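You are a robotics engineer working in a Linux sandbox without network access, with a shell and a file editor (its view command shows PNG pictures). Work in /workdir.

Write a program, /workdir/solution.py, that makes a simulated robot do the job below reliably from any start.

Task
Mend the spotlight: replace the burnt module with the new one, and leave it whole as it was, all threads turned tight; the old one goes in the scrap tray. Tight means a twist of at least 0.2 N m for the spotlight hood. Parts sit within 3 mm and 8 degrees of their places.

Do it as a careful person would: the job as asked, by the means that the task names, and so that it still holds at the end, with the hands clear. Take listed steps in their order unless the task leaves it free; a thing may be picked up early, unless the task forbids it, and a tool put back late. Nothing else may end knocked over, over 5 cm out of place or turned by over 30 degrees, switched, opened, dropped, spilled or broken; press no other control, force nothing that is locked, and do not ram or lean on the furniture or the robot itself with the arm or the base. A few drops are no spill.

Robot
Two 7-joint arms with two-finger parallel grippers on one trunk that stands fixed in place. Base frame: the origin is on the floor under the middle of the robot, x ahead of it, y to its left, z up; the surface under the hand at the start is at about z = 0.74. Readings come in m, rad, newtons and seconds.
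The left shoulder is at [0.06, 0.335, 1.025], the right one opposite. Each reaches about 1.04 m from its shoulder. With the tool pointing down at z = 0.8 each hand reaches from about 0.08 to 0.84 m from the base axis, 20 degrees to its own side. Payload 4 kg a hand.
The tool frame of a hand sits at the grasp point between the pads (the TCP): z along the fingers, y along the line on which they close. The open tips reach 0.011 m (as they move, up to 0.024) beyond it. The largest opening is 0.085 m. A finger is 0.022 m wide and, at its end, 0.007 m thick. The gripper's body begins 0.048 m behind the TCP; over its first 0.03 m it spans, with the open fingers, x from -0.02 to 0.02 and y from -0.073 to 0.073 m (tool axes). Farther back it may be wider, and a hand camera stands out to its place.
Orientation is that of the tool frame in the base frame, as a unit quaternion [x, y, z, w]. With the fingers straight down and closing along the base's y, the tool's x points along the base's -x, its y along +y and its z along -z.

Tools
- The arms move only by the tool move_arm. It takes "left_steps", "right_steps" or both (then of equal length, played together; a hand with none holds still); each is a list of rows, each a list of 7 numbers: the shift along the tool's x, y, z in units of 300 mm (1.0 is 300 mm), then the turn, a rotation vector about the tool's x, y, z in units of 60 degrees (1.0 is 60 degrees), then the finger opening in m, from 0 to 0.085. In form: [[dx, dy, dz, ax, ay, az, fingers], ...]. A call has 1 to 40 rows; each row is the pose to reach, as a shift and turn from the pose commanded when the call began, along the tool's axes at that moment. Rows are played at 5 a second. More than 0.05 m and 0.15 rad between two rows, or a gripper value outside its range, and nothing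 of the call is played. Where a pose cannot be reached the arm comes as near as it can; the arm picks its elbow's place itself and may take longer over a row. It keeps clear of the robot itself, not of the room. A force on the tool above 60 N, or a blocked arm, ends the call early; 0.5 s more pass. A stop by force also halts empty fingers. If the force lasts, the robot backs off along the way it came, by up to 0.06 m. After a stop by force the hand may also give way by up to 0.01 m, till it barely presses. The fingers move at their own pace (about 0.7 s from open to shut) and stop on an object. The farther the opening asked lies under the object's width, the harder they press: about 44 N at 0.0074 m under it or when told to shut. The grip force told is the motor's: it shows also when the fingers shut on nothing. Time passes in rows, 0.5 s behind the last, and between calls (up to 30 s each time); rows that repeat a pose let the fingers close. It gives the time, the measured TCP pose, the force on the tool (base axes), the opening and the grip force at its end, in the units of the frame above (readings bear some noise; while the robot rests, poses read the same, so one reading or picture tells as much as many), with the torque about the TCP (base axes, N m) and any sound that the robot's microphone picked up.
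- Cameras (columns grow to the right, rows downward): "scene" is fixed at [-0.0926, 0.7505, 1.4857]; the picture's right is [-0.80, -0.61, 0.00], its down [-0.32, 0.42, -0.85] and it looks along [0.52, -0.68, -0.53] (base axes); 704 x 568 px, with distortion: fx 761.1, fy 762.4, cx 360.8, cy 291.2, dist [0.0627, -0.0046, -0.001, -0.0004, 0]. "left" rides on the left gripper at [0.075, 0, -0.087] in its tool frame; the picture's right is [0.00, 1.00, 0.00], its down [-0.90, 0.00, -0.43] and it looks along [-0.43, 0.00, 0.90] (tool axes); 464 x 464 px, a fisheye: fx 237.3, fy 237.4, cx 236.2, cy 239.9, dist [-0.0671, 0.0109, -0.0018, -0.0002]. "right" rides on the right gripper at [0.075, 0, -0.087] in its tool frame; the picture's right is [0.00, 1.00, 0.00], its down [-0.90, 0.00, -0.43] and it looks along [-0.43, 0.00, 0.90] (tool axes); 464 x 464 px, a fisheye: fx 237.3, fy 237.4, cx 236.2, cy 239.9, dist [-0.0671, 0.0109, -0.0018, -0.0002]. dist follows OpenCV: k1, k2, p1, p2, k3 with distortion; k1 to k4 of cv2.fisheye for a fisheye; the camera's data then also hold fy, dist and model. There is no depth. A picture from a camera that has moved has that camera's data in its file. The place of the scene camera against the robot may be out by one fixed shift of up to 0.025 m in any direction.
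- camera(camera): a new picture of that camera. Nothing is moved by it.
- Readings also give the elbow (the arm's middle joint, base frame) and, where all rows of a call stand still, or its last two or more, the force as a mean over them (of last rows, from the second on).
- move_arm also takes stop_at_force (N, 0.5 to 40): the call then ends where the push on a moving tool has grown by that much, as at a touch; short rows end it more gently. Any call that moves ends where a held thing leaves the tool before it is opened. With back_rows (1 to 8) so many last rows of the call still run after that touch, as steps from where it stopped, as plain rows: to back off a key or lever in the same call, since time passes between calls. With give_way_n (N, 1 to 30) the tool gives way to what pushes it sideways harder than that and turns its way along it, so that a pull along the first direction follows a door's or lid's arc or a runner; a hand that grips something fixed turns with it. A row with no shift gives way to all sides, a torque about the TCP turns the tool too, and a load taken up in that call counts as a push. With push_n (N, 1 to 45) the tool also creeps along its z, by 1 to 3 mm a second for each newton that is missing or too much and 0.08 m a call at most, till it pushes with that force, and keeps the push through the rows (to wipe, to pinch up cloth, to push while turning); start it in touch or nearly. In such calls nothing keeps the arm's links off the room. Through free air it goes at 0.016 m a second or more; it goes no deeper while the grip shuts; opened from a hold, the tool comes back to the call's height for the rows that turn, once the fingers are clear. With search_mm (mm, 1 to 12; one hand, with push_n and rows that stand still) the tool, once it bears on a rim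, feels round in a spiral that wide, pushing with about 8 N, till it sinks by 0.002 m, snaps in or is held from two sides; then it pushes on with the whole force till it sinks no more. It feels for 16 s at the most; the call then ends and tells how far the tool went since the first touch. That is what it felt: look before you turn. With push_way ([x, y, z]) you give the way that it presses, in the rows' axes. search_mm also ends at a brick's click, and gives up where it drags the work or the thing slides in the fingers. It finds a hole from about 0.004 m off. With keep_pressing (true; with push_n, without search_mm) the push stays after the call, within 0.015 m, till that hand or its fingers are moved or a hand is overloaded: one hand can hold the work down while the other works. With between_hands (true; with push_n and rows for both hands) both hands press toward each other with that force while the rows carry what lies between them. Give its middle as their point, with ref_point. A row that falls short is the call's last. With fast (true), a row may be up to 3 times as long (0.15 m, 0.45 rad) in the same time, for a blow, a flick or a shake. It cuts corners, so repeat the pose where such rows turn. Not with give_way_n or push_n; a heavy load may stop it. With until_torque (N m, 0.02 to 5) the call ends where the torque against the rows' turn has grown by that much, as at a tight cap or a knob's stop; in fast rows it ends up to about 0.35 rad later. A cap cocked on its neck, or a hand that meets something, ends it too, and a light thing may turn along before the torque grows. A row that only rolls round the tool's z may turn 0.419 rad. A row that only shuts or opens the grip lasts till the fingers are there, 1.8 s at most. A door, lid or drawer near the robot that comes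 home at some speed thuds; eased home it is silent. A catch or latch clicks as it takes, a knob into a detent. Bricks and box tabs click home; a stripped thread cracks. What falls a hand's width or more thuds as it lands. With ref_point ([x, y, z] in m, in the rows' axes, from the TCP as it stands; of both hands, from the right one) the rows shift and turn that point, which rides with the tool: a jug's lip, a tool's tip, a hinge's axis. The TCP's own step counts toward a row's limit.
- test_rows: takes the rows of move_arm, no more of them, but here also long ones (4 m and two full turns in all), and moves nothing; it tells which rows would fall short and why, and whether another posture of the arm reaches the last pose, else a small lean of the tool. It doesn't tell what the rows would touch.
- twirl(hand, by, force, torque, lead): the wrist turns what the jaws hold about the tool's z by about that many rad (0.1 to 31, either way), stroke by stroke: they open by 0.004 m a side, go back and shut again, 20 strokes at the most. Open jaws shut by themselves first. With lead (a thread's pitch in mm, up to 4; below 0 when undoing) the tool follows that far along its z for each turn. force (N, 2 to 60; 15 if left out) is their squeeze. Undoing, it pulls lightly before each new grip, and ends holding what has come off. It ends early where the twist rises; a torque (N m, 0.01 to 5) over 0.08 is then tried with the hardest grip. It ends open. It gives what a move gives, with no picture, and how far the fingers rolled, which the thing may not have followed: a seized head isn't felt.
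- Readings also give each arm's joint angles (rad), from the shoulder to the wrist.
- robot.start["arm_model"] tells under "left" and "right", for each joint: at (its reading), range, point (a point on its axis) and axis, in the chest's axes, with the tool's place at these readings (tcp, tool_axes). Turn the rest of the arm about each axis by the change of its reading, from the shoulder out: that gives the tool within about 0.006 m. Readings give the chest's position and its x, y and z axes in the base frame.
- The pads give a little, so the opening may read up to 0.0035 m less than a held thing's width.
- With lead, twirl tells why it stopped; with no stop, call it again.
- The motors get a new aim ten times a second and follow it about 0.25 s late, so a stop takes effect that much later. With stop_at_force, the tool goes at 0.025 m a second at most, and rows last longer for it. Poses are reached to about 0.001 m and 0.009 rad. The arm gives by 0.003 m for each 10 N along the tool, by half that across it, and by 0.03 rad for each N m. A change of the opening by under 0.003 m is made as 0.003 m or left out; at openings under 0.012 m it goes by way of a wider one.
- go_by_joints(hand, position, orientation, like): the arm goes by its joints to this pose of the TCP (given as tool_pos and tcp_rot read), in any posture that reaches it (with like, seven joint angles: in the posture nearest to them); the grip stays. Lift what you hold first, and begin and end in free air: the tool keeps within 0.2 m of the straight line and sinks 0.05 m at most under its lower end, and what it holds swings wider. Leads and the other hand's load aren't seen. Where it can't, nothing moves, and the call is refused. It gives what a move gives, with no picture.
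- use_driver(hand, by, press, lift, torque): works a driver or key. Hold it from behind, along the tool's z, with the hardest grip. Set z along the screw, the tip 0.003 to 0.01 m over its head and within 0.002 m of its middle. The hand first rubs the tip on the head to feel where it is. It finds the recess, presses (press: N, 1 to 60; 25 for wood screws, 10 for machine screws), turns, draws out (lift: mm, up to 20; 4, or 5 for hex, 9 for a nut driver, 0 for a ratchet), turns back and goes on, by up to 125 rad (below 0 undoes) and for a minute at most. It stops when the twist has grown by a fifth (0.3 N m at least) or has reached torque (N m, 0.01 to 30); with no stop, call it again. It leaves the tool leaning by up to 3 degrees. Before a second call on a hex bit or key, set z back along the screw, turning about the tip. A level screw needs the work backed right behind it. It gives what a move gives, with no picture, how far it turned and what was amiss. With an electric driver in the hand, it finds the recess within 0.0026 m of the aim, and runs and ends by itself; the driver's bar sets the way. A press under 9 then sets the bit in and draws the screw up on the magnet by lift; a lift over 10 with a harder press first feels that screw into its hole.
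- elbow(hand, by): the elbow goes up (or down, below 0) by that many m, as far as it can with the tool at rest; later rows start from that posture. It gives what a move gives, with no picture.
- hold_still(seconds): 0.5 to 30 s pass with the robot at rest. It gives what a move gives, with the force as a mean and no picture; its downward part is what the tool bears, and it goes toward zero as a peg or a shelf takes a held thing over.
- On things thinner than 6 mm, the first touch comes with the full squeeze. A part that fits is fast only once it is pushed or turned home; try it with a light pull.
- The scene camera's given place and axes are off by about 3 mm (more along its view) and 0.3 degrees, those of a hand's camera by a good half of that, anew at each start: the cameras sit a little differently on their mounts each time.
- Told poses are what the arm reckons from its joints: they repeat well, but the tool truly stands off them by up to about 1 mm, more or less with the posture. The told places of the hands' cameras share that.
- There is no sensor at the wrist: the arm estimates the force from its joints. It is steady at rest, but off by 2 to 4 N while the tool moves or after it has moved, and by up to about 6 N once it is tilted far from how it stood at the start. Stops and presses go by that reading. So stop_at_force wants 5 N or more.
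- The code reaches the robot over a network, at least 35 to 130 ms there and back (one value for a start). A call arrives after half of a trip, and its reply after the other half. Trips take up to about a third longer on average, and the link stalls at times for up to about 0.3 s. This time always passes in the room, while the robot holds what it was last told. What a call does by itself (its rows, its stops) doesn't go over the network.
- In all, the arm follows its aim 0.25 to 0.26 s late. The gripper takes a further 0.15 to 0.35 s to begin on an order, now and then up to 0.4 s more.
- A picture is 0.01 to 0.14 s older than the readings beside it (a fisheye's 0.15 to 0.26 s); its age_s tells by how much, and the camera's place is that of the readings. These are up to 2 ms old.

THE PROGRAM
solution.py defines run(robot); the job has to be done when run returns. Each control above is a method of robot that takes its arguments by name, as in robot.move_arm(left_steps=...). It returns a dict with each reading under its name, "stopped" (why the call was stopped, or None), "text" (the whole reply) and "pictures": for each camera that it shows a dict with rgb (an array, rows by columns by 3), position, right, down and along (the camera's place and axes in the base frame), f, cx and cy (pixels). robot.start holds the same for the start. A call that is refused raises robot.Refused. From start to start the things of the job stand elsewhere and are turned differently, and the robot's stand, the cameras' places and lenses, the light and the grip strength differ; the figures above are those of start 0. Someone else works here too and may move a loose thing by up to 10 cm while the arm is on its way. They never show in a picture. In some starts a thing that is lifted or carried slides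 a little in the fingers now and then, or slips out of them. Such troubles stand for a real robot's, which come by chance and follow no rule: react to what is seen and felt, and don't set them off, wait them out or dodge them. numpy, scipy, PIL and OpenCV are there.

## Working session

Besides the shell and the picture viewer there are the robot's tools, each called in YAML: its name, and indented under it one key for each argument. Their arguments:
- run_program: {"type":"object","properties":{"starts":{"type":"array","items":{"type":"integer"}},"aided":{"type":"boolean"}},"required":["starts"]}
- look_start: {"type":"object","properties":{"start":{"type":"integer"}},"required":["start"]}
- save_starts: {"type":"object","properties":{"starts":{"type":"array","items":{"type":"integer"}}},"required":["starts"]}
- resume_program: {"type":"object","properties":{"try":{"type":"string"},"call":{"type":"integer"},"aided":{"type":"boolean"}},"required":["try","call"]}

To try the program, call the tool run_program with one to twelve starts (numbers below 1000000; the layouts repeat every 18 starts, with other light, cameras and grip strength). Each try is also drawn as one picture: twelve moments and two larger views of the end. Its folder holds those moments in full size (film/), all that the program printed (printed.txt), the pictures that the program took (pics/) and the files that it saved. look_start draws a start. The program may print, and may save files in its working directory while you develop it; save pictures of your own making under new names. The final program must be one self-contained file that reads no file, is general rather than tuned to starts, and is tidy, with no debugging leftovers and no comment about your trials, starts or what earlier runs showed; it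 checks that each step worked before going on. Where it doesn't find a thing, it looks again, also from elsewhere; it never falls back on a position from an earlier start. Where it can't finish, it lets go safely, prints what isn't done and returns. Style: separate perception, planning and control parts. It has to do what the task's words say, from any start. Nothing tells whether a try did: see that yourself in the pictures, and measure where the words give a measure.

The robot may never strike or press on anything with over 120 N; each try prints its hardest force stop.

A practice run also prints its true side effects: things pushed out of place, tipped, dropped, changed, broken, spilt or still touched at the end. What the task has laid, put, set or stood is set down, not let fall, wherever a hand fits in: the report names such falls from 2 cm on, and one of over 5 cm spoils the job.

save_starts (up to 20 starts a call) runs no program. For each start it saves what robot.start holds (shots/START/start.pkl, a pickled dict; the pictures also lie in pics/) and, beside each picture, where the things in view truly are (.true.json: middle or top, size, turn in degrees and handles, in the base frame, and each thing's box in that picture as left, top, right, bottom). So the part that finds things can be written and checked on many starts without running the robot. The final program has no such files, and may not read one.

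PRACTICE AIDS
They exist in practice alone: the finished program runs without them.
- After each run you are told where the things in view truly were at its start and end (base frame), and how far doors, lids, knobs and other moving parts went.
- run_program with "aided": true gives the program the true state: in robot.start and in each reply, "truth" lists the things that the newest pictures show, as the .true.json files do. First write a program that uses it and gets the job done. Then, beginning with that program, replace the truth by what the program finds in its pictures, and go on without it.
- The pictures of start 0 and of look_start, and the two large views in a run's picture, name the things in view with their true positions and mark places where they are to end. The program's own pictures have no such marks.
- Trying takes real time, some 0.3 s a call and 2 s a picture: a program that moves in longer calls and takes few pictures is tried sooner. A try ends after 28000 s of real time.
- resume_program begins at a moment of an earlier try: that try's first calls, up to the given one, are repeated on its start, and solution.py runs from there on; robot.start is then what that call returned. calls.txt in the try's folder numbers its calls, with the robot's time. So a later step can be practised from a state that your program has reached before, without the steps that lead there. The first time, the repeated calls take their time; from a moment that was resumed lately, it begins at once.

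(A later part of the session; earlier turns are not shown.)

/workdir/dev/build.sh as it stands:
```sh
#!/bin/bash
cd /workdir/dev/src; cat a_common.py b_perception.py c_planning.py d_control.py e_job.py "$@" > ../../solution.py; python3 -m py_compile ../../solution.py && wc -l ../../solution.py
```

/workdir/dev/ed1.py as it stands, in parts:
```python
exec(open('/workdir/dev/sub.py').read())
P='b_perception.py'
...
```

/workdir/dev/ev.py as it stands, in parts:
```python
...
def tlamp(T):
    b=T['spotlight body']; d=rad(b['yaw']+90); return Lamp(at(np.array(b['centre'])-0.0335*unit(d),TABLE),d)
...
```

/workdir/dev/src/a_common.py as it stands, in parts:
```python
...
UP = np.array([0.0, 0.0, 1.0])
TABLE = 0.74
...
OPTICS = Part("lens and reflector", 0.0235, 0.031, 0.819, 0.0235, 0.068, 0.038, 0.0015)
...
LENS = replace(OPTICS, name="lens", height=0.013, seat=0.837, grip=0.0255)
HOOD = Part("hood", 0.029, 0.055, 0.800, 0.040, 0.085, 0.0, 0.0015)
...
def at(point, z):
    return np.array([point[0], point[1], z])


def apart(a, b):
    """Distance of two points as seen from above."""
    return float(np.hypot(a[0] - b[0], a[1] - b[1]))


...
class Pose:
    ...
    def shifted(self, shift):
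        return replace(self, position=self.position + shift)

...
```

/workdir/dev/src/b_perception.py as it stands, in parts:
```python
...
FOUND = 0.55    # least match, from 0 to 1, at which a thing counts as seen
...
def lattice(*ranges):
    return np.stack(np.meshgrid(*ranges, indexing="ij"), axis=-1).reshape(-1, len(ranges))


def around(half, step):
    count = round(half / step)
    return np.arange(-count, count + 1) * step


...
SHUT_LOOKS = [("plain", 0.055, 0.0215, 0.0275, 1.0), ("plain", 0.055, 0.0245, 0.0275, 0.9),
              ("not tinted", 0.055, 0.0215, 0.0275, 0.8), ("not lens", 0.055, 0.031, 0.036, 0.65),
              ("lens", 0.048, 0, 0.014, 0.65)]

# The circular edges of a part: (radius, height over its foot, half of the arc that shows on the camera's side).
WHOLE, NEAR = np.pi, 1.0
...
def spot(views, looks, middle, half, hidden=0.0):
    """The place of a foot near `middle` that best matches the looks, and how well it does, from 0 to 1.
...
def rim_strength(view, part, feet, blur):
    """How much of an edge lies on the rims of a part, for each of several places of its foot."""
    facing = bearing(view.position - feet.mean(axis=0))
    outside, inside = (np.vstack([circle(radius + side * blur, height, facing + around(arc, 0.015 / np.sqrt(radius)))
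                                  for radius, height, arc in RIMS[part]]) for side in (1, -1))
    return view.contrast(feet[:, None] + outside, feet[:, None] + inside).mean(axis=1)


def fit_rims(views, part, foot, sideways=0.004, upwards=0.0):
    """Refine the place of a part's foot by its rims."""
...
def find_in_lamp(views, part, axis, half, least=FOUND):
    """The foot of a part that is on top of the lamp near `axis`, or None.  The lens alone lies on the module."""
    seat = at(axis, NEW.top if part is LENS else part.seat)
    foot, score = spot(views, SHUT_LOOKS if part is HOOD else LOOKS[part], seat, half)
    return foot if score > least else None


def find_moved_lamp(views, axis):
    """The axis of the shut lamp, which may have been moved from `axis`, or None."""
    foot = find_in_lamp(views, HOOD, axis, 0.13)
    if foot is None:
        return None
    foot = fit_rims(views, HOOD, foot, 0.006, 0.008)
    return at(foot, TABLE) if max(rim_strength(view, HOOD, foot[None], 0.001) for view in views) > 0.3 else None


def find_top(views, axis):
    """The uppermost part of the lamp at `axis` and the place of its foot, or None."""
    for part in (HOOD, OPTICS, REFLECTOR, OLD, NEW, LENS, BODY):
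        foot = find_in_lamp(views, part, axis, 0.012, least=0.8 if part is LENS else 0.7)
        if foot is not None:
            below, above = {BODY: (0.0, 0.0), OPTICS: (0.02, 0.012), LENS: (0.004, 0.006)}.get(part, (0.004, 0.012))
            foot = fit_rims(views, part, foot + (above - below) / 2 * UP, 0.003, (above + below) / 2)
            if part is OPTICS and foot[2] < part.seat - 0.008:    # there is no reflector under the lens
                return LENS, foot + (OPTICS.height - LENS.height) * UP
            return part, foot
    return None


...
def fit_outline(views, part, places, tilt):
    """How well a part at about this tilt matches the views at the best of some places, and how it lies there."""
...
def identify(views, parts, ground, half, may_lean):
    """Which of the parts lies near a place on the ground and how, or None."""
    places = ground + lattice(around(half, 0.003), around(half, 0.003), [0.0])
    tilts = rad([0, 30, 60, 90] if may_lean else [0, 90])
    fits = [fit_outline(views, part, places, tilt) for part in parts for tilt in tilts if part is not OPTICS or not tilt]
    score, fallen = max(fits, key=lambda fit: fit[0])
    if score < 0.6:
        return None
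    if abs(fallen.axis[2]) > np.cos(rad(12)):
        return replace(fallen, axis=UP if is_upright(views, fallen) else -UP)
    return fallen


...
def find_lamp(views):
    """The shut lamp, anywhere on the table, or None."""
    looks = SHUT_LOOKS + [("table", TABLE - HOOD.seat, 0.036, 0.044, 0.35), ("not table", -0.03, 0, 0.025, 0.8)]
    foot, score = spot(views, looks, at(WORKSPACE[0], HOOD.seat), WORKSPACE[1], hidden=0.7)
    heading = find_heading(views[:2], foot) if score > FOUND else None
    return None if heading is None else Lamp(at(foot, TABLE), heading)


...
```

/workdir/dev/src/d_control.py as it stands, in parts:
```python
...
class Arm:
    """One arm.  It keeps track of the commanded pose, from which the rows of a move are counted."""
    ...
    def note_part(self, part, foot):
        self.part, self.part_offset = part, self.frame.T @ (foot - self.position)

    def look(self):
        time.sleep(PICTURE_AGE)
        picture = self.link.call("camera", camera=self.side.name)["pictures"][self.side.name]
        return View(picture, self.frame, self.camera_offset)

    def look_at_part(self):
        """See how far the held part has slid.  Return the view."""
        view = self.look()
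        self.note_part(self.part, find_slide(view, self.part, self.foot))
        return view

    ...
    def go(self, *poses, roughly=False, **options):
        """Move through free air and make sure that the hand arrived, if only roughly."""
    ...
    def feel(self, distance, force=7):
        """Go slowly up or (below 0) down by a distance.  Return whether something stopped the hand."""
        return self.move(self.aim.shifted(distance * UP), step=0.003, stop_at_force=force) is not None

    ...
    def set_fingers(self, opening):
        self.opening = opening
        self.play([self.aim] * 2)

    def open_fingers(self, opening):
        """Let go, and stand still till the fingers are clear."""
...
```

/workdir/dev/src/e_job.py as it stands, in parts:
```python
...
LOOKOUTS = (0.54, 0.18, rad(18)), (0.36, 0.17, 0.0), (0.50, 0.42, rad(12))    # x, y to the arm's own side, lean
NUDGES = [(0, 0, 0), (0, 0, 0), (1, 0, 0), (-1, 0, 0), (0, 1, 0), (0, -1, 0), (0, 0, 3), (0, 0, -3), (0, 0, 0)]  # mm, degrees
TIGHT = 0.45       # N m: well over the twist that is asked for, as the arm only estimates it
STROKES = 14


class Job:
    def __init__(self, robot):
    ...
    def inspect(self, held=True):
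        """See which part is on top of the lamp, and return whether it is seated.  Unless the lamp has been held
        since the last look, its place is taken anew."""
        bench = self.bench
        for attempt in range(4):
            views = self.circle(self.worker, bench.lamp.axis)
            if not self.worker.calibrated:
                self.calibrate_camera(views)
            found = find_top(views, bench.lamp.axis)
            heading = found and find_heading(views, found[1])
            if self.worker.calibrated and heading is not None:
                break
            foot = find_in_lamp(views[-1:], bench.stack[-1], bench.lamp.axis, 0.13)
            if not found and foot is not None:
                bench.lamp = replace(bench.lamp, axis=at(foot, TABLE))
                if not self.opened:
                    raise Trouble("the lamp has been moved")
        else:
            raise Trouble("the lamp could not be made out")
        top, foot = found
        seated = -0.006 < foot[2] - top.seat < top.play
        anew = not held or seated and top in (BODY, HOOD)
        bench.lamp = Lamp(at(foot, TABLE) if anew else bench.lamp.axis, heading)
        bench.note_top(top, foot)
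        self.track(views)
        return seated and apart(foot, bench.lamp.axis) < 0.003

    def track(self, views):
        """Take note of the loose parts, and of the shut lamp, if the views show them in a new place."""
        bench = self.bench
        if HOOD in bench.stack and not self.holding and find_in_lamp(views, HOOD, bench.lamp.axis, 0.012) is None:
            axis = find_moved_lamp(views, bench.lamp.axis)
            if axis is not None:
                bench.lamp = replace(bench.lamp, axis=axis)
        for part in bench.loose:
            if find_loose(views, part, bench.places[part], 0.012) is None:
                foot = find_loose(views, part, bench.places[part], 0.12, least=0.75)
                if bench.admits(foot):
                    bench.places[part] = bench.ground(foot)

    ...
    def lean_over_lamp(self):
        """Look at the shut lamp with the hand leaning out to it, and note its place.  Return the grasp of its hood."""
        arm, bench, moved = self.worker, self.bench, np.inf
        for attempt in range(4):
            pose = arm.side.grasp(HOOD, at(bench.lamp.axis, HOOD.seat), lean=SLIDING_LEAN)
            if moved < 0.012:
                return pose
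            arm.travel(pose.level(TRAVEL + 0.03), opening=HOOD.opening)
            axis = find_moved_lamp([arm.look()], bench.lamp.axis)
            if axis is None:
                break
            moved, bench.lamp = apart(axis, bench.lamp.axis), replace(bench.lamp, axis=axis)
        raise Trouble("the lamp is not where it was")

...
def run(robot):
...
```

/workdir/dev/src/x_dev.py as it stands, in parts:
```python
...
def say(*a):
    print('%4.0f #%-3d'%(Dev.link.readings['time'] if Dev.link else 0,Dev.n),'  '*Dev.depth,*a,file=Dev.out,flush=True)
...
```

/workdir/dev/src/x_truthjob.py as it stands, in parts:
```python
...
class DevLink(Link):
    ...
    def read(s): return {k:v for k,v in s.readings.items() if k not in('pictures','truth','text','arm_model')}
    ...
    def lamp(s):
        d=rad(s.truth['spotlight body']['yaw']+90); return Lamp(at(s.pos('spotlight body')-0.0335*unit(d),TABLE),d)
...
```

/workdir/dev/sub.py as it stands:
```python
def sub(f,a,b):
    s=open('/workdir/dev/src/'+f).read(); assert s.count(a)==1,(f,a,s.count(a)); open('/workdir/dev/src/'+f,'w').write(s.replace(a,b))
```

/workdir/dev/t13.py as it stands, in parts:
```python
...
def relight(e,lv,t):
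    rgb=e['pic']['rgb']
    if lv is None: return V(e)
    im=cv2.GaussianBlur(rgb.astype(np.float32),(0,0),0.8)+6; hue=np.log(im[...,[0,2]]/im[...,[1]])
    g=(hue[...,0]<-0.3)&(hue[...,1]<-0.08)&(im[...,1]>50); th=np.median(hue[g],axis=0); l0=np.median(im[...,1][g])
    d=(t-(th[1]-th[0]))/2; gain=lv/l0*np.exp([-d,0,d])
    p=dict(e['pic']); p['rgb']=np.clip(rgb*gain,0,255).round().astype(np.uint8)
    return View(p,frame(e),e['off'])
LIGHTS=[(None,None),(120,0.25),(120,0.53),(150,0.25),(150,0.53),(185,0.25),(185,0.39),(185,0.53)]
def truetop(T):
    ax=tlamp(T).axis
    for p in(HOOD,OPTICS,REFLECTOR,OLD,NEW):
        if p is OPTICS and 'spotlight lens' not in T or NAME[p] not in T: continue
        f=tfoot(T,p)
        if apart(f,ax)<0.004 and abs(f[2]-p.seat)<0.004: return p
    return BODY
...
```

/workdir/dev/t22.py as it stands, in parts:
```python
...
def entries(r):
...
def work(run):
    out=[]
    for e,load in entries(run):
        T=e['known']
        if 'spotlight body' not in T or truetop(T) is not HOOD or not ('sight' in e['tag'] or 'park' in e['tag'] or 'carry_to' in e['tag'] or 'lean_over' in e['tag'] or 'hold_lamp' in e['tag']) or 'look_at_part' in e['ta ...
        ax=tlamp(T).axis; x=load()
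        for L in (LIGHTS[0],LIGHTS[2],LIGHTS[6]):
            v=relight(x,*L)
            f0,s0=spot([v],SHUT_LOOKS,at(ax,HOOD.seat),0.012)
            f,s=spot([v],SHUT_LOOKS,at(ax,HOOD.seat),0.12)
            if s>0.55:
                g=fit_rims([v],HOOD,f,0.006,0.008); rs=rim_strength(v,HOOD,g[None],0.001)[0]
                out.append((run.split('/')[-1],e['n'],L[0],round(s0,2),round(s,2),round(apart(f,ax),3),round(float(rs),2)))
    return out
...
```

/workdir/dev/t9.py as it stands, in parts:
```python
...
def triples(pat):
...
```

View /workdir/dev/v23.png

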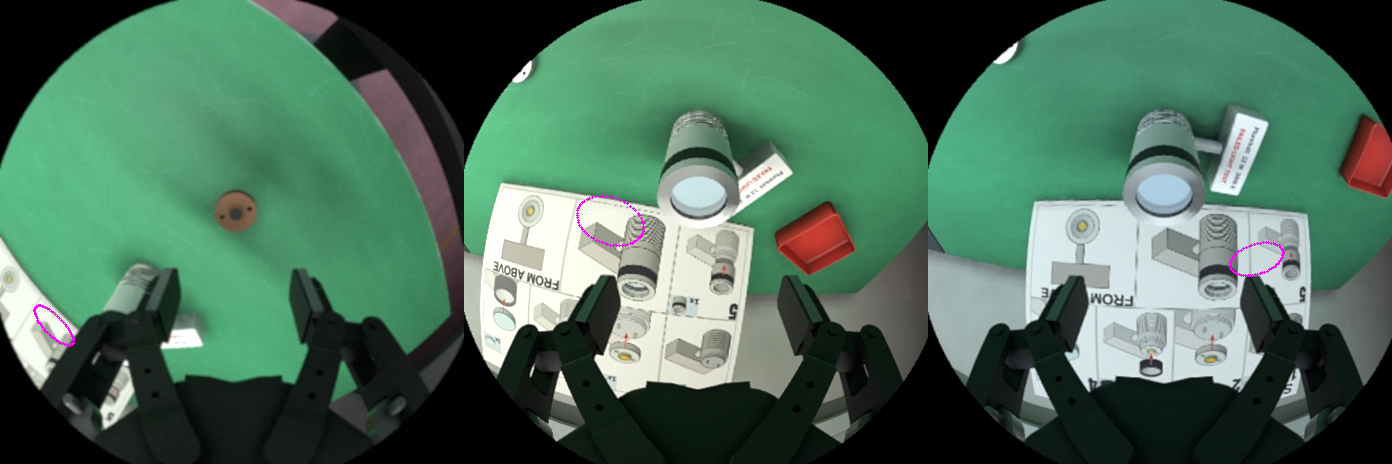

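```bash
cd /workdir && python3 - <<'E'
exec(open('dev/sub.py').read())
sub('b_perception.py','''              ("lens", 0.048, 0, 0.014, 0.65)]
''','''              ("lens", 0.048, 0, 0.014, 0.65)]
LAMP_LOOKS = SHUT_LOOKS + [("table", TABLE - HOOD.seat, 0.036, 0.044, 0.35), ("not table", -0.03, 0, 0.025, 0.8)]
''')
sub('b_perception.py','''    looks = SHUT_LOOKS + [("table", TABLE - HOOD.seat, 0.036, 0.044, 0.35), ("not table", -0.03, 0, 0.025, 0.8)]
    foot, score = spot(views, looks, at(''','''    foot, score = spot(views, LAMP_LOOKS, at(''')
sub('b_perception.py','''    foot = find_in_lamp(views, HOOD, axis, 0.13)
    if foot is None:
        return None
    foot = fit_rims(views, HOOD, foot, 0.006, 0.008)
    return at(foot, TABLE) if max(rim_strength(view, HOOD, foot[None], 0.001) for view in views) > 0.3 else None
''','''    foot, score = spot(views, LAMP_LOOKS, at(axis, HOOD.seat), 0.13)
    foot = fit_rims(views, HOOD, foot, 0.006, 0.008)
    rims = max(rim_strength(view, HOOD, foot[None], 0.001)[0] for view in views)
    return at(foot, TABLE) if score > FOUND and rims > 0.3 else None
''')
sub('b_perception.py','''    fits = [fit_outline(views, part, places, tilt) for part in parts for tilt in tilts if part is not OPTICS or not tilt]
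''','''    fits = [fit_outline(views, part, places, tilt) for part, tilt in product(parts, tilts)
            if part is not OPTICS or not tilt]
''')
sub('e_job.py','''NUDGES = [(0, 0, 0), (0, 0, 0), (1, 0, 0), (-1, 0, 0), (0, 1, 0), (0, -1, 0), (0, 0, 3), (0, 0, -3), (0, 0, 0)]  # mm, degrees
TIGHT = 0.45       # N m: well over the twist that is asked for, as the arm only estimates it
STROKES = 14
''','''TIGHT = 0.45    # N m: well over the twist that is asked for, as the arm only estimates it
STROKES = 14
# Where a part is offered to its seat, try by try: x and y in mm and a turn in degrees.
NUDGES = [(0, 0, 0), (0, 0, 0), (1, 0, 0), (-1, 0, 0), (0, 1, 0), (0, -1, 0), (0, 0, 3), (0, 0, -3), (0, 0, 0)]
''')
E
sed -i "s/f,s=spot(\[v\],SHUT_LOOKS,at(ax,HOOD.seat),0.12)/f,s=spot([v],LAMP_LOOKS,at(ax,HOOD.seat),0.13)/; s/if s>0.55:/if s>0.55 or s0>0.55:/" dev/t22.py; python3 dev/t22.py | tail
```

```text
('028_start51', 33, 185, 0.96, 0.89, 0.087, 0.21)
('028_start51', 43, 185, 0.96, 0.88, 0.088, 0.19)
('028_start51', 283, 185, 0.97, 0.89, 0.085, 0.22)
('028_start63', 25, 185, 0.99, 0.78, 0.066, 0.23)
('028_start63', 32, 185, 0.97, 0.9, 0.086, 0.17)
('028_start92', 26, 185, 0.99, 0.91, 0.077, 0.16)
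('028_start92', 33, 185, 0.96, 0.88, 0.066, 0.1)
('028_start92', 43, 185, 0.96, 0.88, 0.071, 0.13)
('028_start92', 277, 185, 0.99, 0.86, 0.1, 0.16)
('028_start92', 284, 185, 0.99, 0.88, 0.059, 0.23)
```

```bash
cd /workdir && python3 - <<'E'
exec(open('dev/sub.py').read())
sub('b_perception.py','''LAMP_LOOKS = SHUT_LOOKS + [("table", TABLE - HOOD.seat, 0.036, 0.044, 0.35), ("not table", -0.03, 0, 0.025, 0.8)]
''','')
sub('b_perception.py','''    foot, score = spot(views, LAMP_LOOKS, at(WORK''','''    looks = SHUT_LOOKS + [("table", TABLE - HOOD.seat, 0.036, 0.044, 0.35), ("not table", -0.03, 0, 0.025, 0.8)]
    foot, score = spot(views, looks, at(WORK''')
s=open('dev/src/b_perception.py').read()
a=s.index('def find_moved_lamp'); b=s.index('def find_top')
s=s[:a]+'''def find_moved_lamp(views, top, axis):
    """The axis of the lamp, which may have been moved from `axis`, or None.  It is known by the colours of its top
    part, and told from other things of those colours by that part's rims."""
    best = 0.3, None
    for shift in lattice(around(0.12, 0.06), around(0.12, 0.06), [0.0]):
        foot = find_in_lamp(views, top, axis + shift, 0.03)
        if foot is not None:
            foot = fit_rims(views, top, foot, 0.005, 0.005)
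            strength = max(rim_strength(view, top, foot[None], 0.001)[0] for view in views)
            if strength > best[0]:
                best = strength, at(foot, TABLE)
    return best[1]


'''+s[b:]
open('dev/src/b_perception.py','w').write(s)
sub('e_job.py','find_moved_lamp(views, bench.lamp.axis)','find_moved_lamp(views, HOOD, bench.lamp.axis)')
sub('e_job.py','find_moved_lamp([arm.look()], bench.lamp.axis)','find_moved_lamp([arm.look()], HOOD, bench.lamp.axis)')
E
cat > dev/t24.py <<'E'
exec(open('/workdir/dev/t22.py').read().split("def work")[0])
def work(run):
    out=[]; seen=collections.Counter(); rng=np.random.default_rng(1)
    for e,load in entries(run):
        T=e['known']
        if 'spotlight body' not in T: continue
        p=truetop(T); ax=tlamp(T).axis
        kind='lean' if 'lean_over' in e['tag'] else 'insp' if 'inspect' in e['tag'] else 'other' if p is HOOD and ('sight' in e['tag'] or 'park' in e['tag']) and 'look_at' not in e['tag'] else None
        if kind is None or kind=='insp' and seen[p]>=2 or '028_start47' in run and e['n']>213: continue
        seen[p]+=kind=='insp'; x=load()
        for L in (LIGHTS[0],LIGHTS[6]):
            v=relight(x,*L); t=time.process_time()
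            f=find_moved_lamp([v],p,ax+at(rng.uniform(-.07,.07,2),0)); t=time.process_time()-t
            g=fit_rims([v],p,at(ax,p.seat),0.005,0.005)
            out.append((kind,p.name,run.split('/')[-1],e['n'],L[0],None if f is None else round(apart(f,ax),3),round(float(rim_strength(v,p,g[None],0.001)[0]),2),round(t,1)))
    return out
from multiprocessing import Pool
R=sum(Pool(2).map(work,sorted(glob.glob('/workdir/dev/keep/*'))),[])
for k in sorted({r[:2] for r in R}):
    Q=[r for r in R if r[:2]==k]; ok=[r for r in Q if r[5] is not None and r[5]<0.012]
    print(k,len(Q),'ok',len(ok),'none',sum(r[5] is None for r in Q),'maxerr',max([r[5] for r in ok] or [0]),'min strength',min(r[6] for r in Q),'t',max(r[7] for r in Q),'WRONG',[r[2:6] for r in Q if r[5] is not None and r[5]>=0.012][:5])
E
python3 dev/t24.py
```

```text
('insp', 'burnt module') 28 ok 28 none 0 maxerr 0.002 min strength 0.67 t 0.4 WRONG []
('insp', 'hood') 32 ok 32 none 0 maxerr 0.006 min strength 0.59 t 1.2 WRONG []
('insp', 'lamp body') 28 ok 25 none 0 maxerr 0.005 min strength 0.57 t 1.3 WRONG [('019_start3', 123, None, 0.105), ('028_start47', 164, None, 0.105), ('028_start51', 144, None, 0.098)]
('insp', 'lens and reflector') 32 ok 32 none 0 maxerr 0.002 min strength 0.65 t 0.8 WRONG []
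('insp', 'new module') 20 ok 20 none 0 maxerr 0.002 min strength 0.58 t 0.5 WRONG []
('lean', 'hood') 50 ok 50 none 0 maxerr 0.005 min strength 0.49 t 1.5 WRONG []
('other', 'hood') 84 ok 6 none 78 maxerr 0.002 min strength 0.0 t 1.0 WRONG []
```

```bash
cd /workdir && python3 - <<'E'
exec(open('dev/sub.py').read())
sub('b_perception.py','strength = max(rim_strength(view, top, foot[None], 0.001)[0] for view in views)','strength = np.mean([rim_strength(view, top, foot[None], 0.001) for view in views])')
sub('e_job.py','''            foot = find_in_lamp(views[-1:], bench.stack[-1], bench.lamp.axis, 0.13)
            if not found and foot is not None:
                bench.lamp = replace(bench.lamp, axis=at(foot, TABLE))
''','''            axis = None if found else find_moved_lamp(views, bench.stack[-1], bench.lamp.axis)
            if axis is not None:
                bench.lamp = replace(bench.lamp, axis=axis)
''')
E
cat > dev/t25.py <<'E'
exec(open('/workdir/dev/t22.py').read().split("def work")[0])
def work(run):
    out=[];seen=collections.Counter(); rng=np.random.default_rng(1)
    for r,e,load in triples(run):
        T=e['known']
        if 'spotlight body' not in T: continue
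        p=truetop(T); ax=tlamp(T).axis
        l=T.get('spotlight lens')
        if l and apart(l['centre'],ax)<0.008 and 0.82<l['centre'][2]<0.838 and p is not HOOD: p=LENS
        if seen[p]>=1 or apart(ax,tcp(e))>0.012: continue
        seen[p]+=1; es=load()
        for L in (LIGHTS[0],LIGHTS[6]):
            vs=[relight(x,*L) for x in es]
            f=find_moved_lamp(vs,p,ax+at(rng.uniform(-.07,.07,2),0)); t=find_top(vs,ax)
            ok=f is not None and apart(f,ax)<0.006 and t and t[0] is p
            out.append('.' if ok and p is not LENS else '\n%s'%((r,e['n'],p.name,L[0],f,t and (t[0].name,t[1]),ax),))
    return out
from multiprocessing import Pool
print(*sum(Pool(2).map(work,sorted(glob.glob('/workdir/dev/keep/*'))),[]),sep='')
E
python3 dev/t25.py; cat dev/src/x_drop.py | head -70; sed -n 203,222p runs/028_start47/calls.txt
```

```text
........................................
('028_start47', 220, 'lens', None, array([0.682, 0.067, 0.74 ]), ('lens', array([0.682, 0.067, 0.822])), array([0.68 , 0.069, 0.74 ]))
('028_start47', 220, 'lens', 185, array([0.682, 0.067, 0.74 ]), ('lens', array([0.682, 0.067, 0.822])), array([0.68 , 0.069, 0.74 ]))..............................

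ATTEMPTS=10
class Drop: rng=None; n=0; MAX=2; P=0.3; DS=[0.0,0.008,0.016,0.022,0.028,0.034,0.04,0.1]
_carry=Job.carry
def carry(s,arm,goal,floor=TABLE):
    if Drop.rng is None: Drop.rng=np.random.default_rng(int(abs(arm.link.robot.start['left_tool_pos'][0])*1e5))
    r=Drop.rng
    if Drop.n<Drop.MAX and r.random()<Drop.P*(0.5 if arm.part is OLD else 1):
        d=r.choice([0.0,0.006,0.012,0.1,0.13] if arm.part in (OPTICS,LENS) else Drop.DS); way=s.bench.route(arm.side,arm.part,arm.aim,goal,floor)
        fine=[(i,a.towards(b,t)) for i,(a,b) in enumerate(zip(way,way[1:])) for t in np.linspace(0,1,8)]
        i,p=min(fine,key=lambda x:abs(apart(x[1].position,s.bench.lamp.axis)-d))
        arm.go(way[0],step=0.01); arm.go(*way[1:i+1],p,pause=False)
        Drop.n+=1; say('DROP',arm.part.name,'d %.3f'%apart(p.position,s.bench.lamp.axis),'foot',arm.foot)
        arm.link.call('move_arm',**{arm.side.name+'_steps':[[0,0,0,0,0,0,2*arm.part.radius+0.012]]*4})
        arm.link.call('move_arm',**{arm.side.name+'_steps':[[0,0,-0.04/0.3,0,0,0,2*arm.part.radius+0.012]]*2}); arm.aim=arm.aim.backed(0.04)
        arm.set_fingers(arm.opening)
        say('NOT NOTICED')
    return _carry(s,arm,goal,floor)
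Job.carry=carry

class Fib: rng=None; done=set()
def fib(name,p,action):
    f=getattr(Job,name)
    def wrapped(s,*a,**k):
        if Fib.rng is None: Fib.rng=np.random.default_rng(int(abs(s.link.robot.start['left_tool_pos'][1])*1e5))
        if name not in Fib.done and Fib.rng.random()<p:
            Fib.done.add(name); d=Fib.rng.uniform(0.05,0.1)*unit(Fib.rng.uniform(0,6.28)); say('DROP-FIB',name,d); action(s,d,*a)
        return f(s,*a,**k)
    setattr(Job,name,wrapped)
def f_lamp(s,d,*a): s.bench.lamp=replace(s.bench.lamp,axis=s.bench.lamp.axis+d)
def f_tray(s,d,*a): s.bench.tray=replace(s.bench.tray,centre=s.bench.tray.centre+d)
def f_part(s,d,arm,part,*a): s.bench.places[part]=s.bench.places[part]+d
fib('make_ready',0.3,f_lamp); fib('hold_lamp',0.3,f_lamp); fib('turn_lamp',0.3,f_lamp); fib('carry_to_tray',0.6,f_tray); fib('pick_up',0.2,f_part)
203 453.8 s move_arm
204 454.1 s camera
205 456.7 s move_arm
206 459.1 s move_arm
207 459.4 s camera
208 460.4 s move_arm
209 461.4 s move_arm
210 462.4 s move_arm
211 463.5 s move_arm
212 465.2 s move_arm
213 465.8 s camera
214 467.8 s move_arm
215 469.6 s move_arm
216 469.9 s camera
217 472.6 s move_arm
218 473.0 s camera
219 476.1 s move_arm
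220 476.4 s camera
221 480.2 s move_arm
222 482.7 s go_by_joints
```

```bash
cd /workdir && dev/build.sh x_dev.py x_mix.py && cat dev/brief.sh
```

```text
1862 ../../solution.py
#!/bin/bash
# brief.sh run : the events of a run
grep 'DROP\|TROUBLE\|STOP\|tip (\|NOT NOT\|REFUSED\|Traceback\|Error\|None \[\|shift' /workdir/runs/$1/dev.txt | grep -v 'TROUBLE in \(find_loose\|make_ready\|stand_up\|shift\)' | sed 's/array//g; s/  */ /g; s/; the commanded pose.*//' | cut -c1-130 | head -${2:-30}
```

run_program:
  starts: [47,92]
  aided: true

```text
start 47: the program ran to its end; ended at 860 s after 402 calls; force stops 0; side effects: none; picture: runs/029_start47/film.png
truly, at the start (base frame, m): spotlight body middle [0.743, 0.112, 0.777], turned -69.0 degrees; module middle [0.682, -0.094, 0.747], turned -40.0 degrees; spotlight lens middle [0.711, 0.1, 0.844], turned -69.0 degrees; spotlight hood middle [0.711, 0.1, 0.827], turned -69.0 degrees; scrap tray top [0.669, 0.312, 0.744], turned -60.0 degrees; scrap tray middle [0.669, 0.312, 0.756], turned -60.0 degrees
truly, at the end (base frame, m): spotlight body middle [0.751, 0.061, 0.777], turned -86.0 degrees; spotlight lens middle [0.72, 0.057, 0.844], turned 144.0 degrees; spotlight hood middle [0.718, 0.058, 0.828], turned -162.0 degrees; burnt module middle [0.664, 0.305, 0.751], turned -121.0 degrees; scrap tray top [0.67, 0.312, 0.744], turned -60.0 degrees; yellow lamp middle [0.54, -0.77, 0.792], turned -90.0 degrees; scrap tray middle [0.67, 0.312, 0.756], turned -60.0 degrees
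MIX 1 Lamp(axis=array([0.7114, 0.1003, 0.74  ]), heading=0.3534291735288517) -> Lamp(axis=array([0.7153, 0.0539, 0.74  ]), heading=np.float64(0.13187847940016087))
MIXED [0.7148 0.0563 0.74  ] -82.0
Interrupted: the burnt module slipped in the fingers.
The spotlight is mended, and the burnt module is in the scrap tray.
END [0.7176 0.0587 0.74  ] -86.0

start 92: the program ran to its end; ended at 689 s after 310 calls; force stops 0; side effects: none; picture: runs/029_start92/film.png
truly, at the start (base frame, m): spotlight body middle [0.676, -0.018, 0.777], turned -46.0 degrees; module middle [0.624, -0.186, 0.747], turned -141.0 degrees; spotlight lens middle [0.652, -0.041, 0.844], turned -46.0 degrees; spotlight hood middle [0.652, -0.041, 0.827], turned -46.0 degrees; scrap tray top [0.859, 0.256, 0.744], turned -125.0 degrees
truly, at the end (base frame, m): spotlight body middle [0.74, 0.062, 0.777], turned -33.0 degrees; spotlight lens middle [0.722, 0.035, 0.844], turned -33.0 degrees; spotlight hood middle [0.722, 0.034, 0.827], turned -33.0 degrees; burnt module middle [0.859, 0.255, 0.751], turned -80.0 degrees; scrap tray top [0.859, 0.256, 0.744], turned -125.0 degrees
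MIX 2 Lamp(axis=array([ 0.6513, -0.041 ,  0.74  ]), heading=0.767944870877505) -> Lamp(axis=array([0.7238, 0.0338, 0.74  ]), heading=np.float64(0.9976693313603191))
MIXED [0.7238 0.0329 0.74  ] -33.0
The spotlight is mended, and the burnt module is in the scrap tray.
END [0.7218 0.0339 0.74  ] -33.0
```

```bash
cd /workdir && grep -h "> tighten" runs/02[1789]_*/dev.txt | sed 's/np.float64//g' | awk '{s=$0; print substr(s,1,40) " ... " substr(s,length(s)-60)}' | head -40; grep "inspect\|TROUBLE\|tighten\|examine" runs/029_start47/dev.txt | sed 's/np.float64//g'| cut -c1-260 | tail -14
```

```text
 447 #195       -> tighten True 0.0 [0.2 ... rue 0.0 [0.23, 0.35, 0.29, 0.69] [-79.0, -80.0, -81.0, -81.0]
 487 #206       -> tighten True 0.14 [0. ... , 0.16, 0.38, 0.43, 0.52] [122.0, 123.0, 123.0, 122.0, 122.0]
 479 #219       -> tighten True -0.04 [0 ... , 0.0, 1.0, 1.0, 1.0, 1.0, 1.0, 1.0, 0.0, 0.0, 0.0, 0.0, 1.0]
 519 #232       -> tighten True 0.05 [0. ... 19.0, 119.0, 119.0, 119.0, 119.0, 119.0, 119.0, 118.0, 118.0]
 480 #205       -> tighten True -0.04 [0 ... 01.0, 100.0, 100.0, 99.0, 98.0, 97.0, 96.0, 95.0, 95.0, 94.0]
 546 #237       -> tighten True -0.02 [0 ...   -> tighten True -0.02 [0.22, 0.33, 0.59] [-1.0, -2.0, -2.0]
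 480 #220       -> tighten True -0.05 [0 ... , -3.0, -3.0, -3.0, -3.0, -3.0, -4.0, -3.0, -3.0, -3.0, -3.0]
 622 #277       -> tighten True -0.02 [0 ... 77.0, -78.0, -78.0, -79.0, -80.0, -81.0, -82.0, -82.0, -82.0]
 467 #211       -> tighten True -0.15 [0 ... 25.0, 125.0, 124.0, 123.0, 122.0, 121.0, 120.0, 120.0, 121.0]
 484 #209       -> tighten True -0.14 [0 ... 0.49, 0.46] [121.0, 120.0, 119.0, 119.0, 118.0, 117.0, 117.0]
 758 #358       -> tighten False 0.11 [- ... 63.0, 162.0, 161.0, 160.0, 159.0, 158.0, 157.0, 157.0, 156.0]
 809 #378       -> tighten True 0.08 [-0 ... 56.0, 126.0, 126.0, 126.0, 125.0, 124.0, 123.0, 122.0, 121.0]
 642 #282       -> tighten True 0.34 [0. ... 94.0, 294.0, 293.0, 292.0, 291.0, 290.0, 290.0, 290.0, 290.0]
 582 #274       -> tighten False -0.2 [0 ... 66.0, 165.0, 164.0, 164.0, 163.0, 162.0, 161.0, 160.0, 159.0]
 594 #283       -> tighten True 0.01 [0. ... 61.0, 160.0, 159.0, 130.0, 130.0, 129.0, 128.0, 127.0, 127.0]
 671 #296       -> tighten True -0.09 [0 ... > tighten True -0.09 [0.15, 0.49, 0.59] [129.0, 129.0, 129.0]
 566 #250       -> tighten True -0.02 [0 ... rue -0.02 [0.2, 0.28, 0.32, 0.6] [122.0, 121.0, 120.0, 121.0]
 531 #260       -> tighten False -0.23 [ ... 08.0, 307.0, 306.0, 306.0, 305.0, 304.0, 303.0, 302.0, 302.0]
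 632 #287       -> tighten True -0.22 [- ...  0.26, 0.39, 0.53] [303.0, 302.0, 302.0, 118.0, 118.0, 119.0]
 589 #244       -> tighten True -0.04 [0 ...  True -0.04 [0.44, 0.46, 0.43, 0.55] [96.0, 95.0, 94.0, 95.0]
 654 #265       -> tighten True 0.04 [0. ... 18.0, 119.0, 119.0, 119.0, 119.0, 119.0, 119.0, 118.0, 118.0]
 568 #239       -> tighten True -0.19 [0 ...  -0.19 [0.25, 0.4, 0.37, 0.48, 0.5] [6.0, 5.0, 4.0, 3.0, 3.0]
 657 #303       -> tighten True 0.16 [0. ... .65] [283.0, 283.0, 282.0, 282.0, 281.0, 281.0, 281.0, 281.0]
 582 #261       -> tighten True -0.13 [0 ... hten True -0.13 [0.15, 0.12, 0.64, 0.46] [1.0, 0.0, 1.0, 0.0]
 207 #98    -> inspect hood True dz 0.4 err [-0.3 -0.1  0.4] off axis [0. 0.] axis [0.6807 0.0729] hd -52.8 -53.0
 328 #151   -> inspect lens and reflector True dz 0.4 err [ 0.4 -0.4  0.4] off axis [0.7 0.7] axis [0.6807 0.0729] hd -53.0 -53.0
 368 #169   -> inspect burnt module True dz 0.4 err [-0.5 -0.1  0.4] off axis [-0.2  0. ] axis [0.6807 0.0729] hd -52.8 -53.0
 403 #186   -> inspect lamp body True dz 0.0 err [ 0.9 -0.1  0. ] off axis [0. 0.] axis [0.6807 0.0726] hd -53.0 -53.0
 454 #214   -> inspect new module True dz 1.0 err [-0.  -0.4  1. ] off axis [-0.7 -1. ] axis [0.6807 0.0726] hd -52.5 -53.0
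 495 #239   -> inspect lens and reflector True dz 0.4 err [-0.4 -0.2  0.4] off axis [-1.1 -1.9] axis [0.6807 0.0726] hd -52.2 -53.0
 650 #295      tighten 0.16
 657 #303       -> tighten True 0.16 [0.18, 0.26, 0.37, 0.32, 0.38, 0.33, 0.45, 0.65] [283.0, 283.0, 282.0, 282.0, 281.0, 281.0, 281.0, 281.0]
 668 #311   -> inspect hood True dz 0.4 err [0.1 0.  0.4] off axis [0. 0.] axis [0.6821 0.073 ] hd -53.8 -54.0
 701 #327     -> inspect hood True dz 0.0 err [-0.1 -0.6  0. ] off axis [0. 0.] axis [0.6829 0.0734] hd 4.2 4.0
 725 #338      TROUBLE in carry the burnt module slipped in the fingers
 725 #338    TROUBLE in scrap the burnt module slipped in the fingers
 745 #348   -> inspect hood True dz 0.2 err [-0.1 -0.4  0.2] off axis [0. 0.] axis [0.6829 0.0736] hd 4.2 4.0
 789 #371     -> examine burnt module [0.5175 0.144  0.7465] tilt 0 true [0.517, 0.144, 0.747] 0
```

```bash
cd /workdir && awk '/put_in lens and/,/inspect/' runs/029_start47/dev.txt | cut -c1-200; python3 - <<'E'
import pickle,numpy as np,glob
C=pickle.load(open('runs/029_start47/calls.pkl','rb'))
for c in C:
    if 224<=c['n']<=236:
        r=c['read']; print(c['n'],c['tag'][-45:],r['time'],r['left_tool_pos'],r['left_gripper_width'],[(t['centre'],t['tilt']) for k,t in c['truth'].items() if k in('reflector','spotlight lens')],c['stopped'] and 'STOP')
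out=[]
for f in sorted(glob.glob('runs/02[1-9]*/calls.pkl')):
    C=pickle.load(open(f,'rb')); K={}
    best=None
    for c in C:
        K.update(c['truth'])
        if 'screw_on' in c['tag'] and best is None: best=dict(K)
        if 'unscrew' in c['tag']: best=None
    if best:
        b=K['spotlight body']; h=np.array(K['spotlight hood']['centre'][:2])
        b=best['spotlight body']; a=np.radians(b['yaw']+90); ax=np.array(b['centre'][:2])-0.0335*np.array([np.cos(a),np.sin(a)])
        out.append('%s %.1f/%.1f'%(f.split('/')[1][1:],1000*np.linalg.norm(h-K['spotlight lens']['centre'][:2]),1000*np.linalg.norm(ax-best['reflector']['centre'][:2])))
print(*out,sep=' | ')
E
```

```text
 454 #214  put_in lens and reflector
 454 #214    pick_up left lens and reflector
 462 #217       -> sight lens and reflector moved 0.7 [0.7114 0.1706 0.74  ] err [0.4 0.6 0. ]
 469 #220       -> sight lens and reflector moved 0.6 [0.7118 0.1711 0.74  ] err [0.8 1.1 0. ]
 471 #222    carry left [0.68  0.072 0.842] y257 l0
 477 #224    seat [0.6804 0.0721 0.828 ] 0.819
 477 #225       -> look_at_part lens and reflector foot [0.6819 0.0727 0.8417] err [-0.1  0.7 -0.3] in hand [ 0.4 -0.1 23.8] tilt 0
 483 #231       -> look_at_part lens and reflector foot [0.6805 0.0724 0.8191] err [-0.5  0.4  0.1] in hand [ 0.4 -0.1 23.4] tilt 0
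 495 #239   -> inspect lens and reflector True dz 0.4 err [-0.4 -0.2  0.4] off axis [-1.1 -1.9] axis [0.6807 0.0726] hd -52.2 -53.0
224 mend/put_in/carry/go/move/play 476.6 [0.6819, 0.0723, 0.8655] 0.0459 [([0.682, 0.072, 0.853], 0), ([0.682, 0.072, 0.866], 0)] None
225 mend/put_in/seat/look_at_part 476.6 [0.6819, 0.0723, 0.8655] 0.0459 [([0.682, 0.072, 0.853], 0), ([0.682, 0.072, 0.866], 0)] None
226 mend/put_in/seat/settle/go/move/play 478.2 [0.6817, 0.0718, 0.8518] 0.0459 [([0.682, 0.071, 0.839], 0), ([0.682, 0.071, 0.853], 0)] None
227 mend/put_in/seat/settle/move/play 479.2 [0.6805, 0.0713, 0.8517] 0.0459 [([0.68, 0.071, 0.839], 0), ([0.68, 0.071, 0.853], 0)] None
228 mend/put_in/seat/settle/move/play 480.2 [0.6805, 0.0713, 0.8516] 0.0459 [([0.68, 0.071, 0.839], 0), ([0.68, 0.071, 0.853], 0)] None
229 mend/put_in/seat/settle/move/play 481.1 [0.6801, 0.0722, 0.8513] 0.0459 [([0.68, 0.072, 0.839], 0), ([0.68, 0.072, 0.853], 0)] None
230 mend/put_in/seat/lower/feel/move/play 483.0 [0.6805, 0.072, 0.8425] 0.0459 [([0.68, 0.072, 0.83], 0), ([0.68, 0.072, 0.844], 0)] STOP
231 mend/put_in/seat/lower/look_at_part 483.0 [0.6805, 0.072, 0.8425] 0.0459 [([0.681, 0.072, 0.83], 0), ([0.681, 0.072, 0.844], 0)] None
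232 /put_in/release/open_fingers/set_fingers/play 485.0 [0.6804, 0.0722, 0.8425] 0.0683 [([0.68, 0.072, 0.83], 0), ([0.68, 0.072, 0.844], 0)] None
233 mend/put_in/release/go/move/play 486.6 [0.6808, 0.0722, 0.9049] 0.0683 [([0.68, 0.071, 0.83], 0), ([0.68, 0.071, 0.844], 0)] None
234 mend/inspect/circle/travel/go/move/play 488.4 [0.683, 0.0724, 0.9046] 0.0851 [([0.68, 0.071, 0.83], 0), ([0.68, 0.071, 0.844], 0)] None
235 mend/inspect/circle 488.4 [0.683, 0.0724, 0.9046] 0.0851 [([0.68, 0.071, 0.83], 0), ([0.68, 0.071, 0.844], 0)] None
236 mend/inspect/circle/travel/go/move/play 491.5 [0.6828, 0.0725, 0.9047] 0.0851 [([0.68, 0.071, 0.83], 0), ([0.68, 0.071, 0.844], 0)] None
21_start18 0.0/1.2 | 21_start20 2.2/1.6 | 21_start22 1.4/1.3 | 21_start24 2.2/2.3 | 21_start27 1.0/0.6 | 21_start29 1.4/1.9 | 21_start30 1.0/1.4 | 21_start33 2.0/0.9 | 21_start34 0.0/0.6 | 21_start35 1.4/0.8 | 23_start13 1.0/0.7 | 23_start19 1.4/2.0 | 23_start21 2.2/1.1 | 23_start23 1.4/0.3 | 23_start28 0.0/0.4 | 23_start8 1.0/0.7 | 27_start40 2.0/1.8 | 27_start47 2.2/4.4 | 27_start50 1.4/1.4 | 27_start64 1.0/0.9 | 27_start70 2.0/0.7 | 28_start42 1.4/0.7 | 28_start51 1.0/0.8 | 28_start63 1.4/1.2 | 28_start92 1.4/3.3 | 29_start47 2.2/2.5 | 29_start92 1.0/2.1
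```

```bash
cd /workdir && cat > dev/src/x_sunk.py <<'E'

class Sunk: n=0
_pick=Job.pick_up
def pick_up(s,arm,part,for_lamp=False):
    _pick(s,arm,part,for_lamp)
    if part is OPTICS and for_lamp and not Sunk.n:
        Sunk.n=1+(s.first_heading is not None and s.bench.lamp.axis[1]>0.05); foot=arm.foot
        arm.open_fingers(part.opening); arm.go(arm.aim.shifted(0.021*UP),step=0.01); arm.set_fingers(part.squeeze); arm.note_part(part,foot); say('DROP-SUNK variant',Sunk.n)
_lower=Arm.lower
def lower(s,rest,force=7):
    if Sunk.n==2 and s.part is OPTICS:
        Sunk.n=3; s.feel(rest-0.005-s.foot[2]); s.look_at_part(); return
    _lower(s,rest,force)
Arm.lower=lower
E
dev/build.sh x_dev.py x_sunk.py
```

```text
1852 ../../solution.py
```

run_program:
  starts: [47,92]
  aided: true

```text
start 47: the program ran to its end; ended at 1643 s after 761 calls; force stops 0; side effects: none; picture: runs/030_start47/film.png
truly, at the start (base frame, m): spotlight body middle [0.743, 0.112, 0.777], turned -69.0 degrees; module middle [0.682, -0.094, 0.747], turned -40.0 degrees; spotlight lens middle [0.711, 0.1, 0.844], turned -69.0 degrees; spotlight hood middle [0.711, 0.1, 0.827], turned -69.0 degrees; scrap tray top [0.669, 0.312, 0.744], turned -60.0 degrees; scrap tray middle [0.669, 0.312, 0.756], turned -60.0 degrees
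truly, at the end (base frame, m): spotlight body middle [0.747, 0.105, 0.777], turned -74.0 degrees; spotlight lens middle [0.716, 0.095, 0.844], turned -111.0 degrees; spotlight hood middle [0.715, 0.096, 0.828], turned -30.0 degrees; burnt module middle [0.664, 0.305, 0.751], turned -102.0 degrees; scrap tray top [0.67, 0.312, 0.744], turned -60.0 degrees; yellow lamp middle [0.54, -0.77, 0.792], turned -90.0 degrees; scrap tray middle [0.67, 0.312, 0.756], turned -60.0 degrees
Interrupted: the hood slipped in the fingers.
Interrupted: the hood slipped in the fingers.
Interrupted: the hood slipped in the fingers.
Interrupted: the reflector is no longer under the lens.
Interrupted: the reflector slipped in the fingers.
Interrupted: the hood slipped in the fingers.
The spotlight is mended, and the burnt module is in the scrap tray.

start 92: the program ran to its end; ended at 636 s after 297 calls; force stops 0; side effects: none; picture: runs/030_start92/film.png
truly, at the start (base frame, m): spotlight body middle [0.676, -0.018, 0.777], turned -46.0 degrees; module middle [0.624, -0.186, 0.747], turned -141.0 degrees; spotlight lens middle [0.652, -0.041, 0.844], turned -46.0 degrees; spotlight hood middle [0.652, -0.041, 0.827], turned -46.0 degrees; scrap tray top [0.859, 0.256, 0.744], turned -125.0 degrees
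truly, at the end (base frame, m): spotlight body middle [0.673, -0.014, 0.777], turned -46.0 degrees; spotlight lens middle [0.65, -0.037, 0.844], turned -45.0 degrees; spotlight hood middle [0.649, -0.038, 0.827], turned -45.0 degrees; burnt module middle [0.858, 0.256, 0.751], turned -78.0 degrees; scrap tray top [0.86, 0.256, 0.744], turned -125.0 degrees
The spotlight is mended, and the burnt module is in the scrap tray.
```

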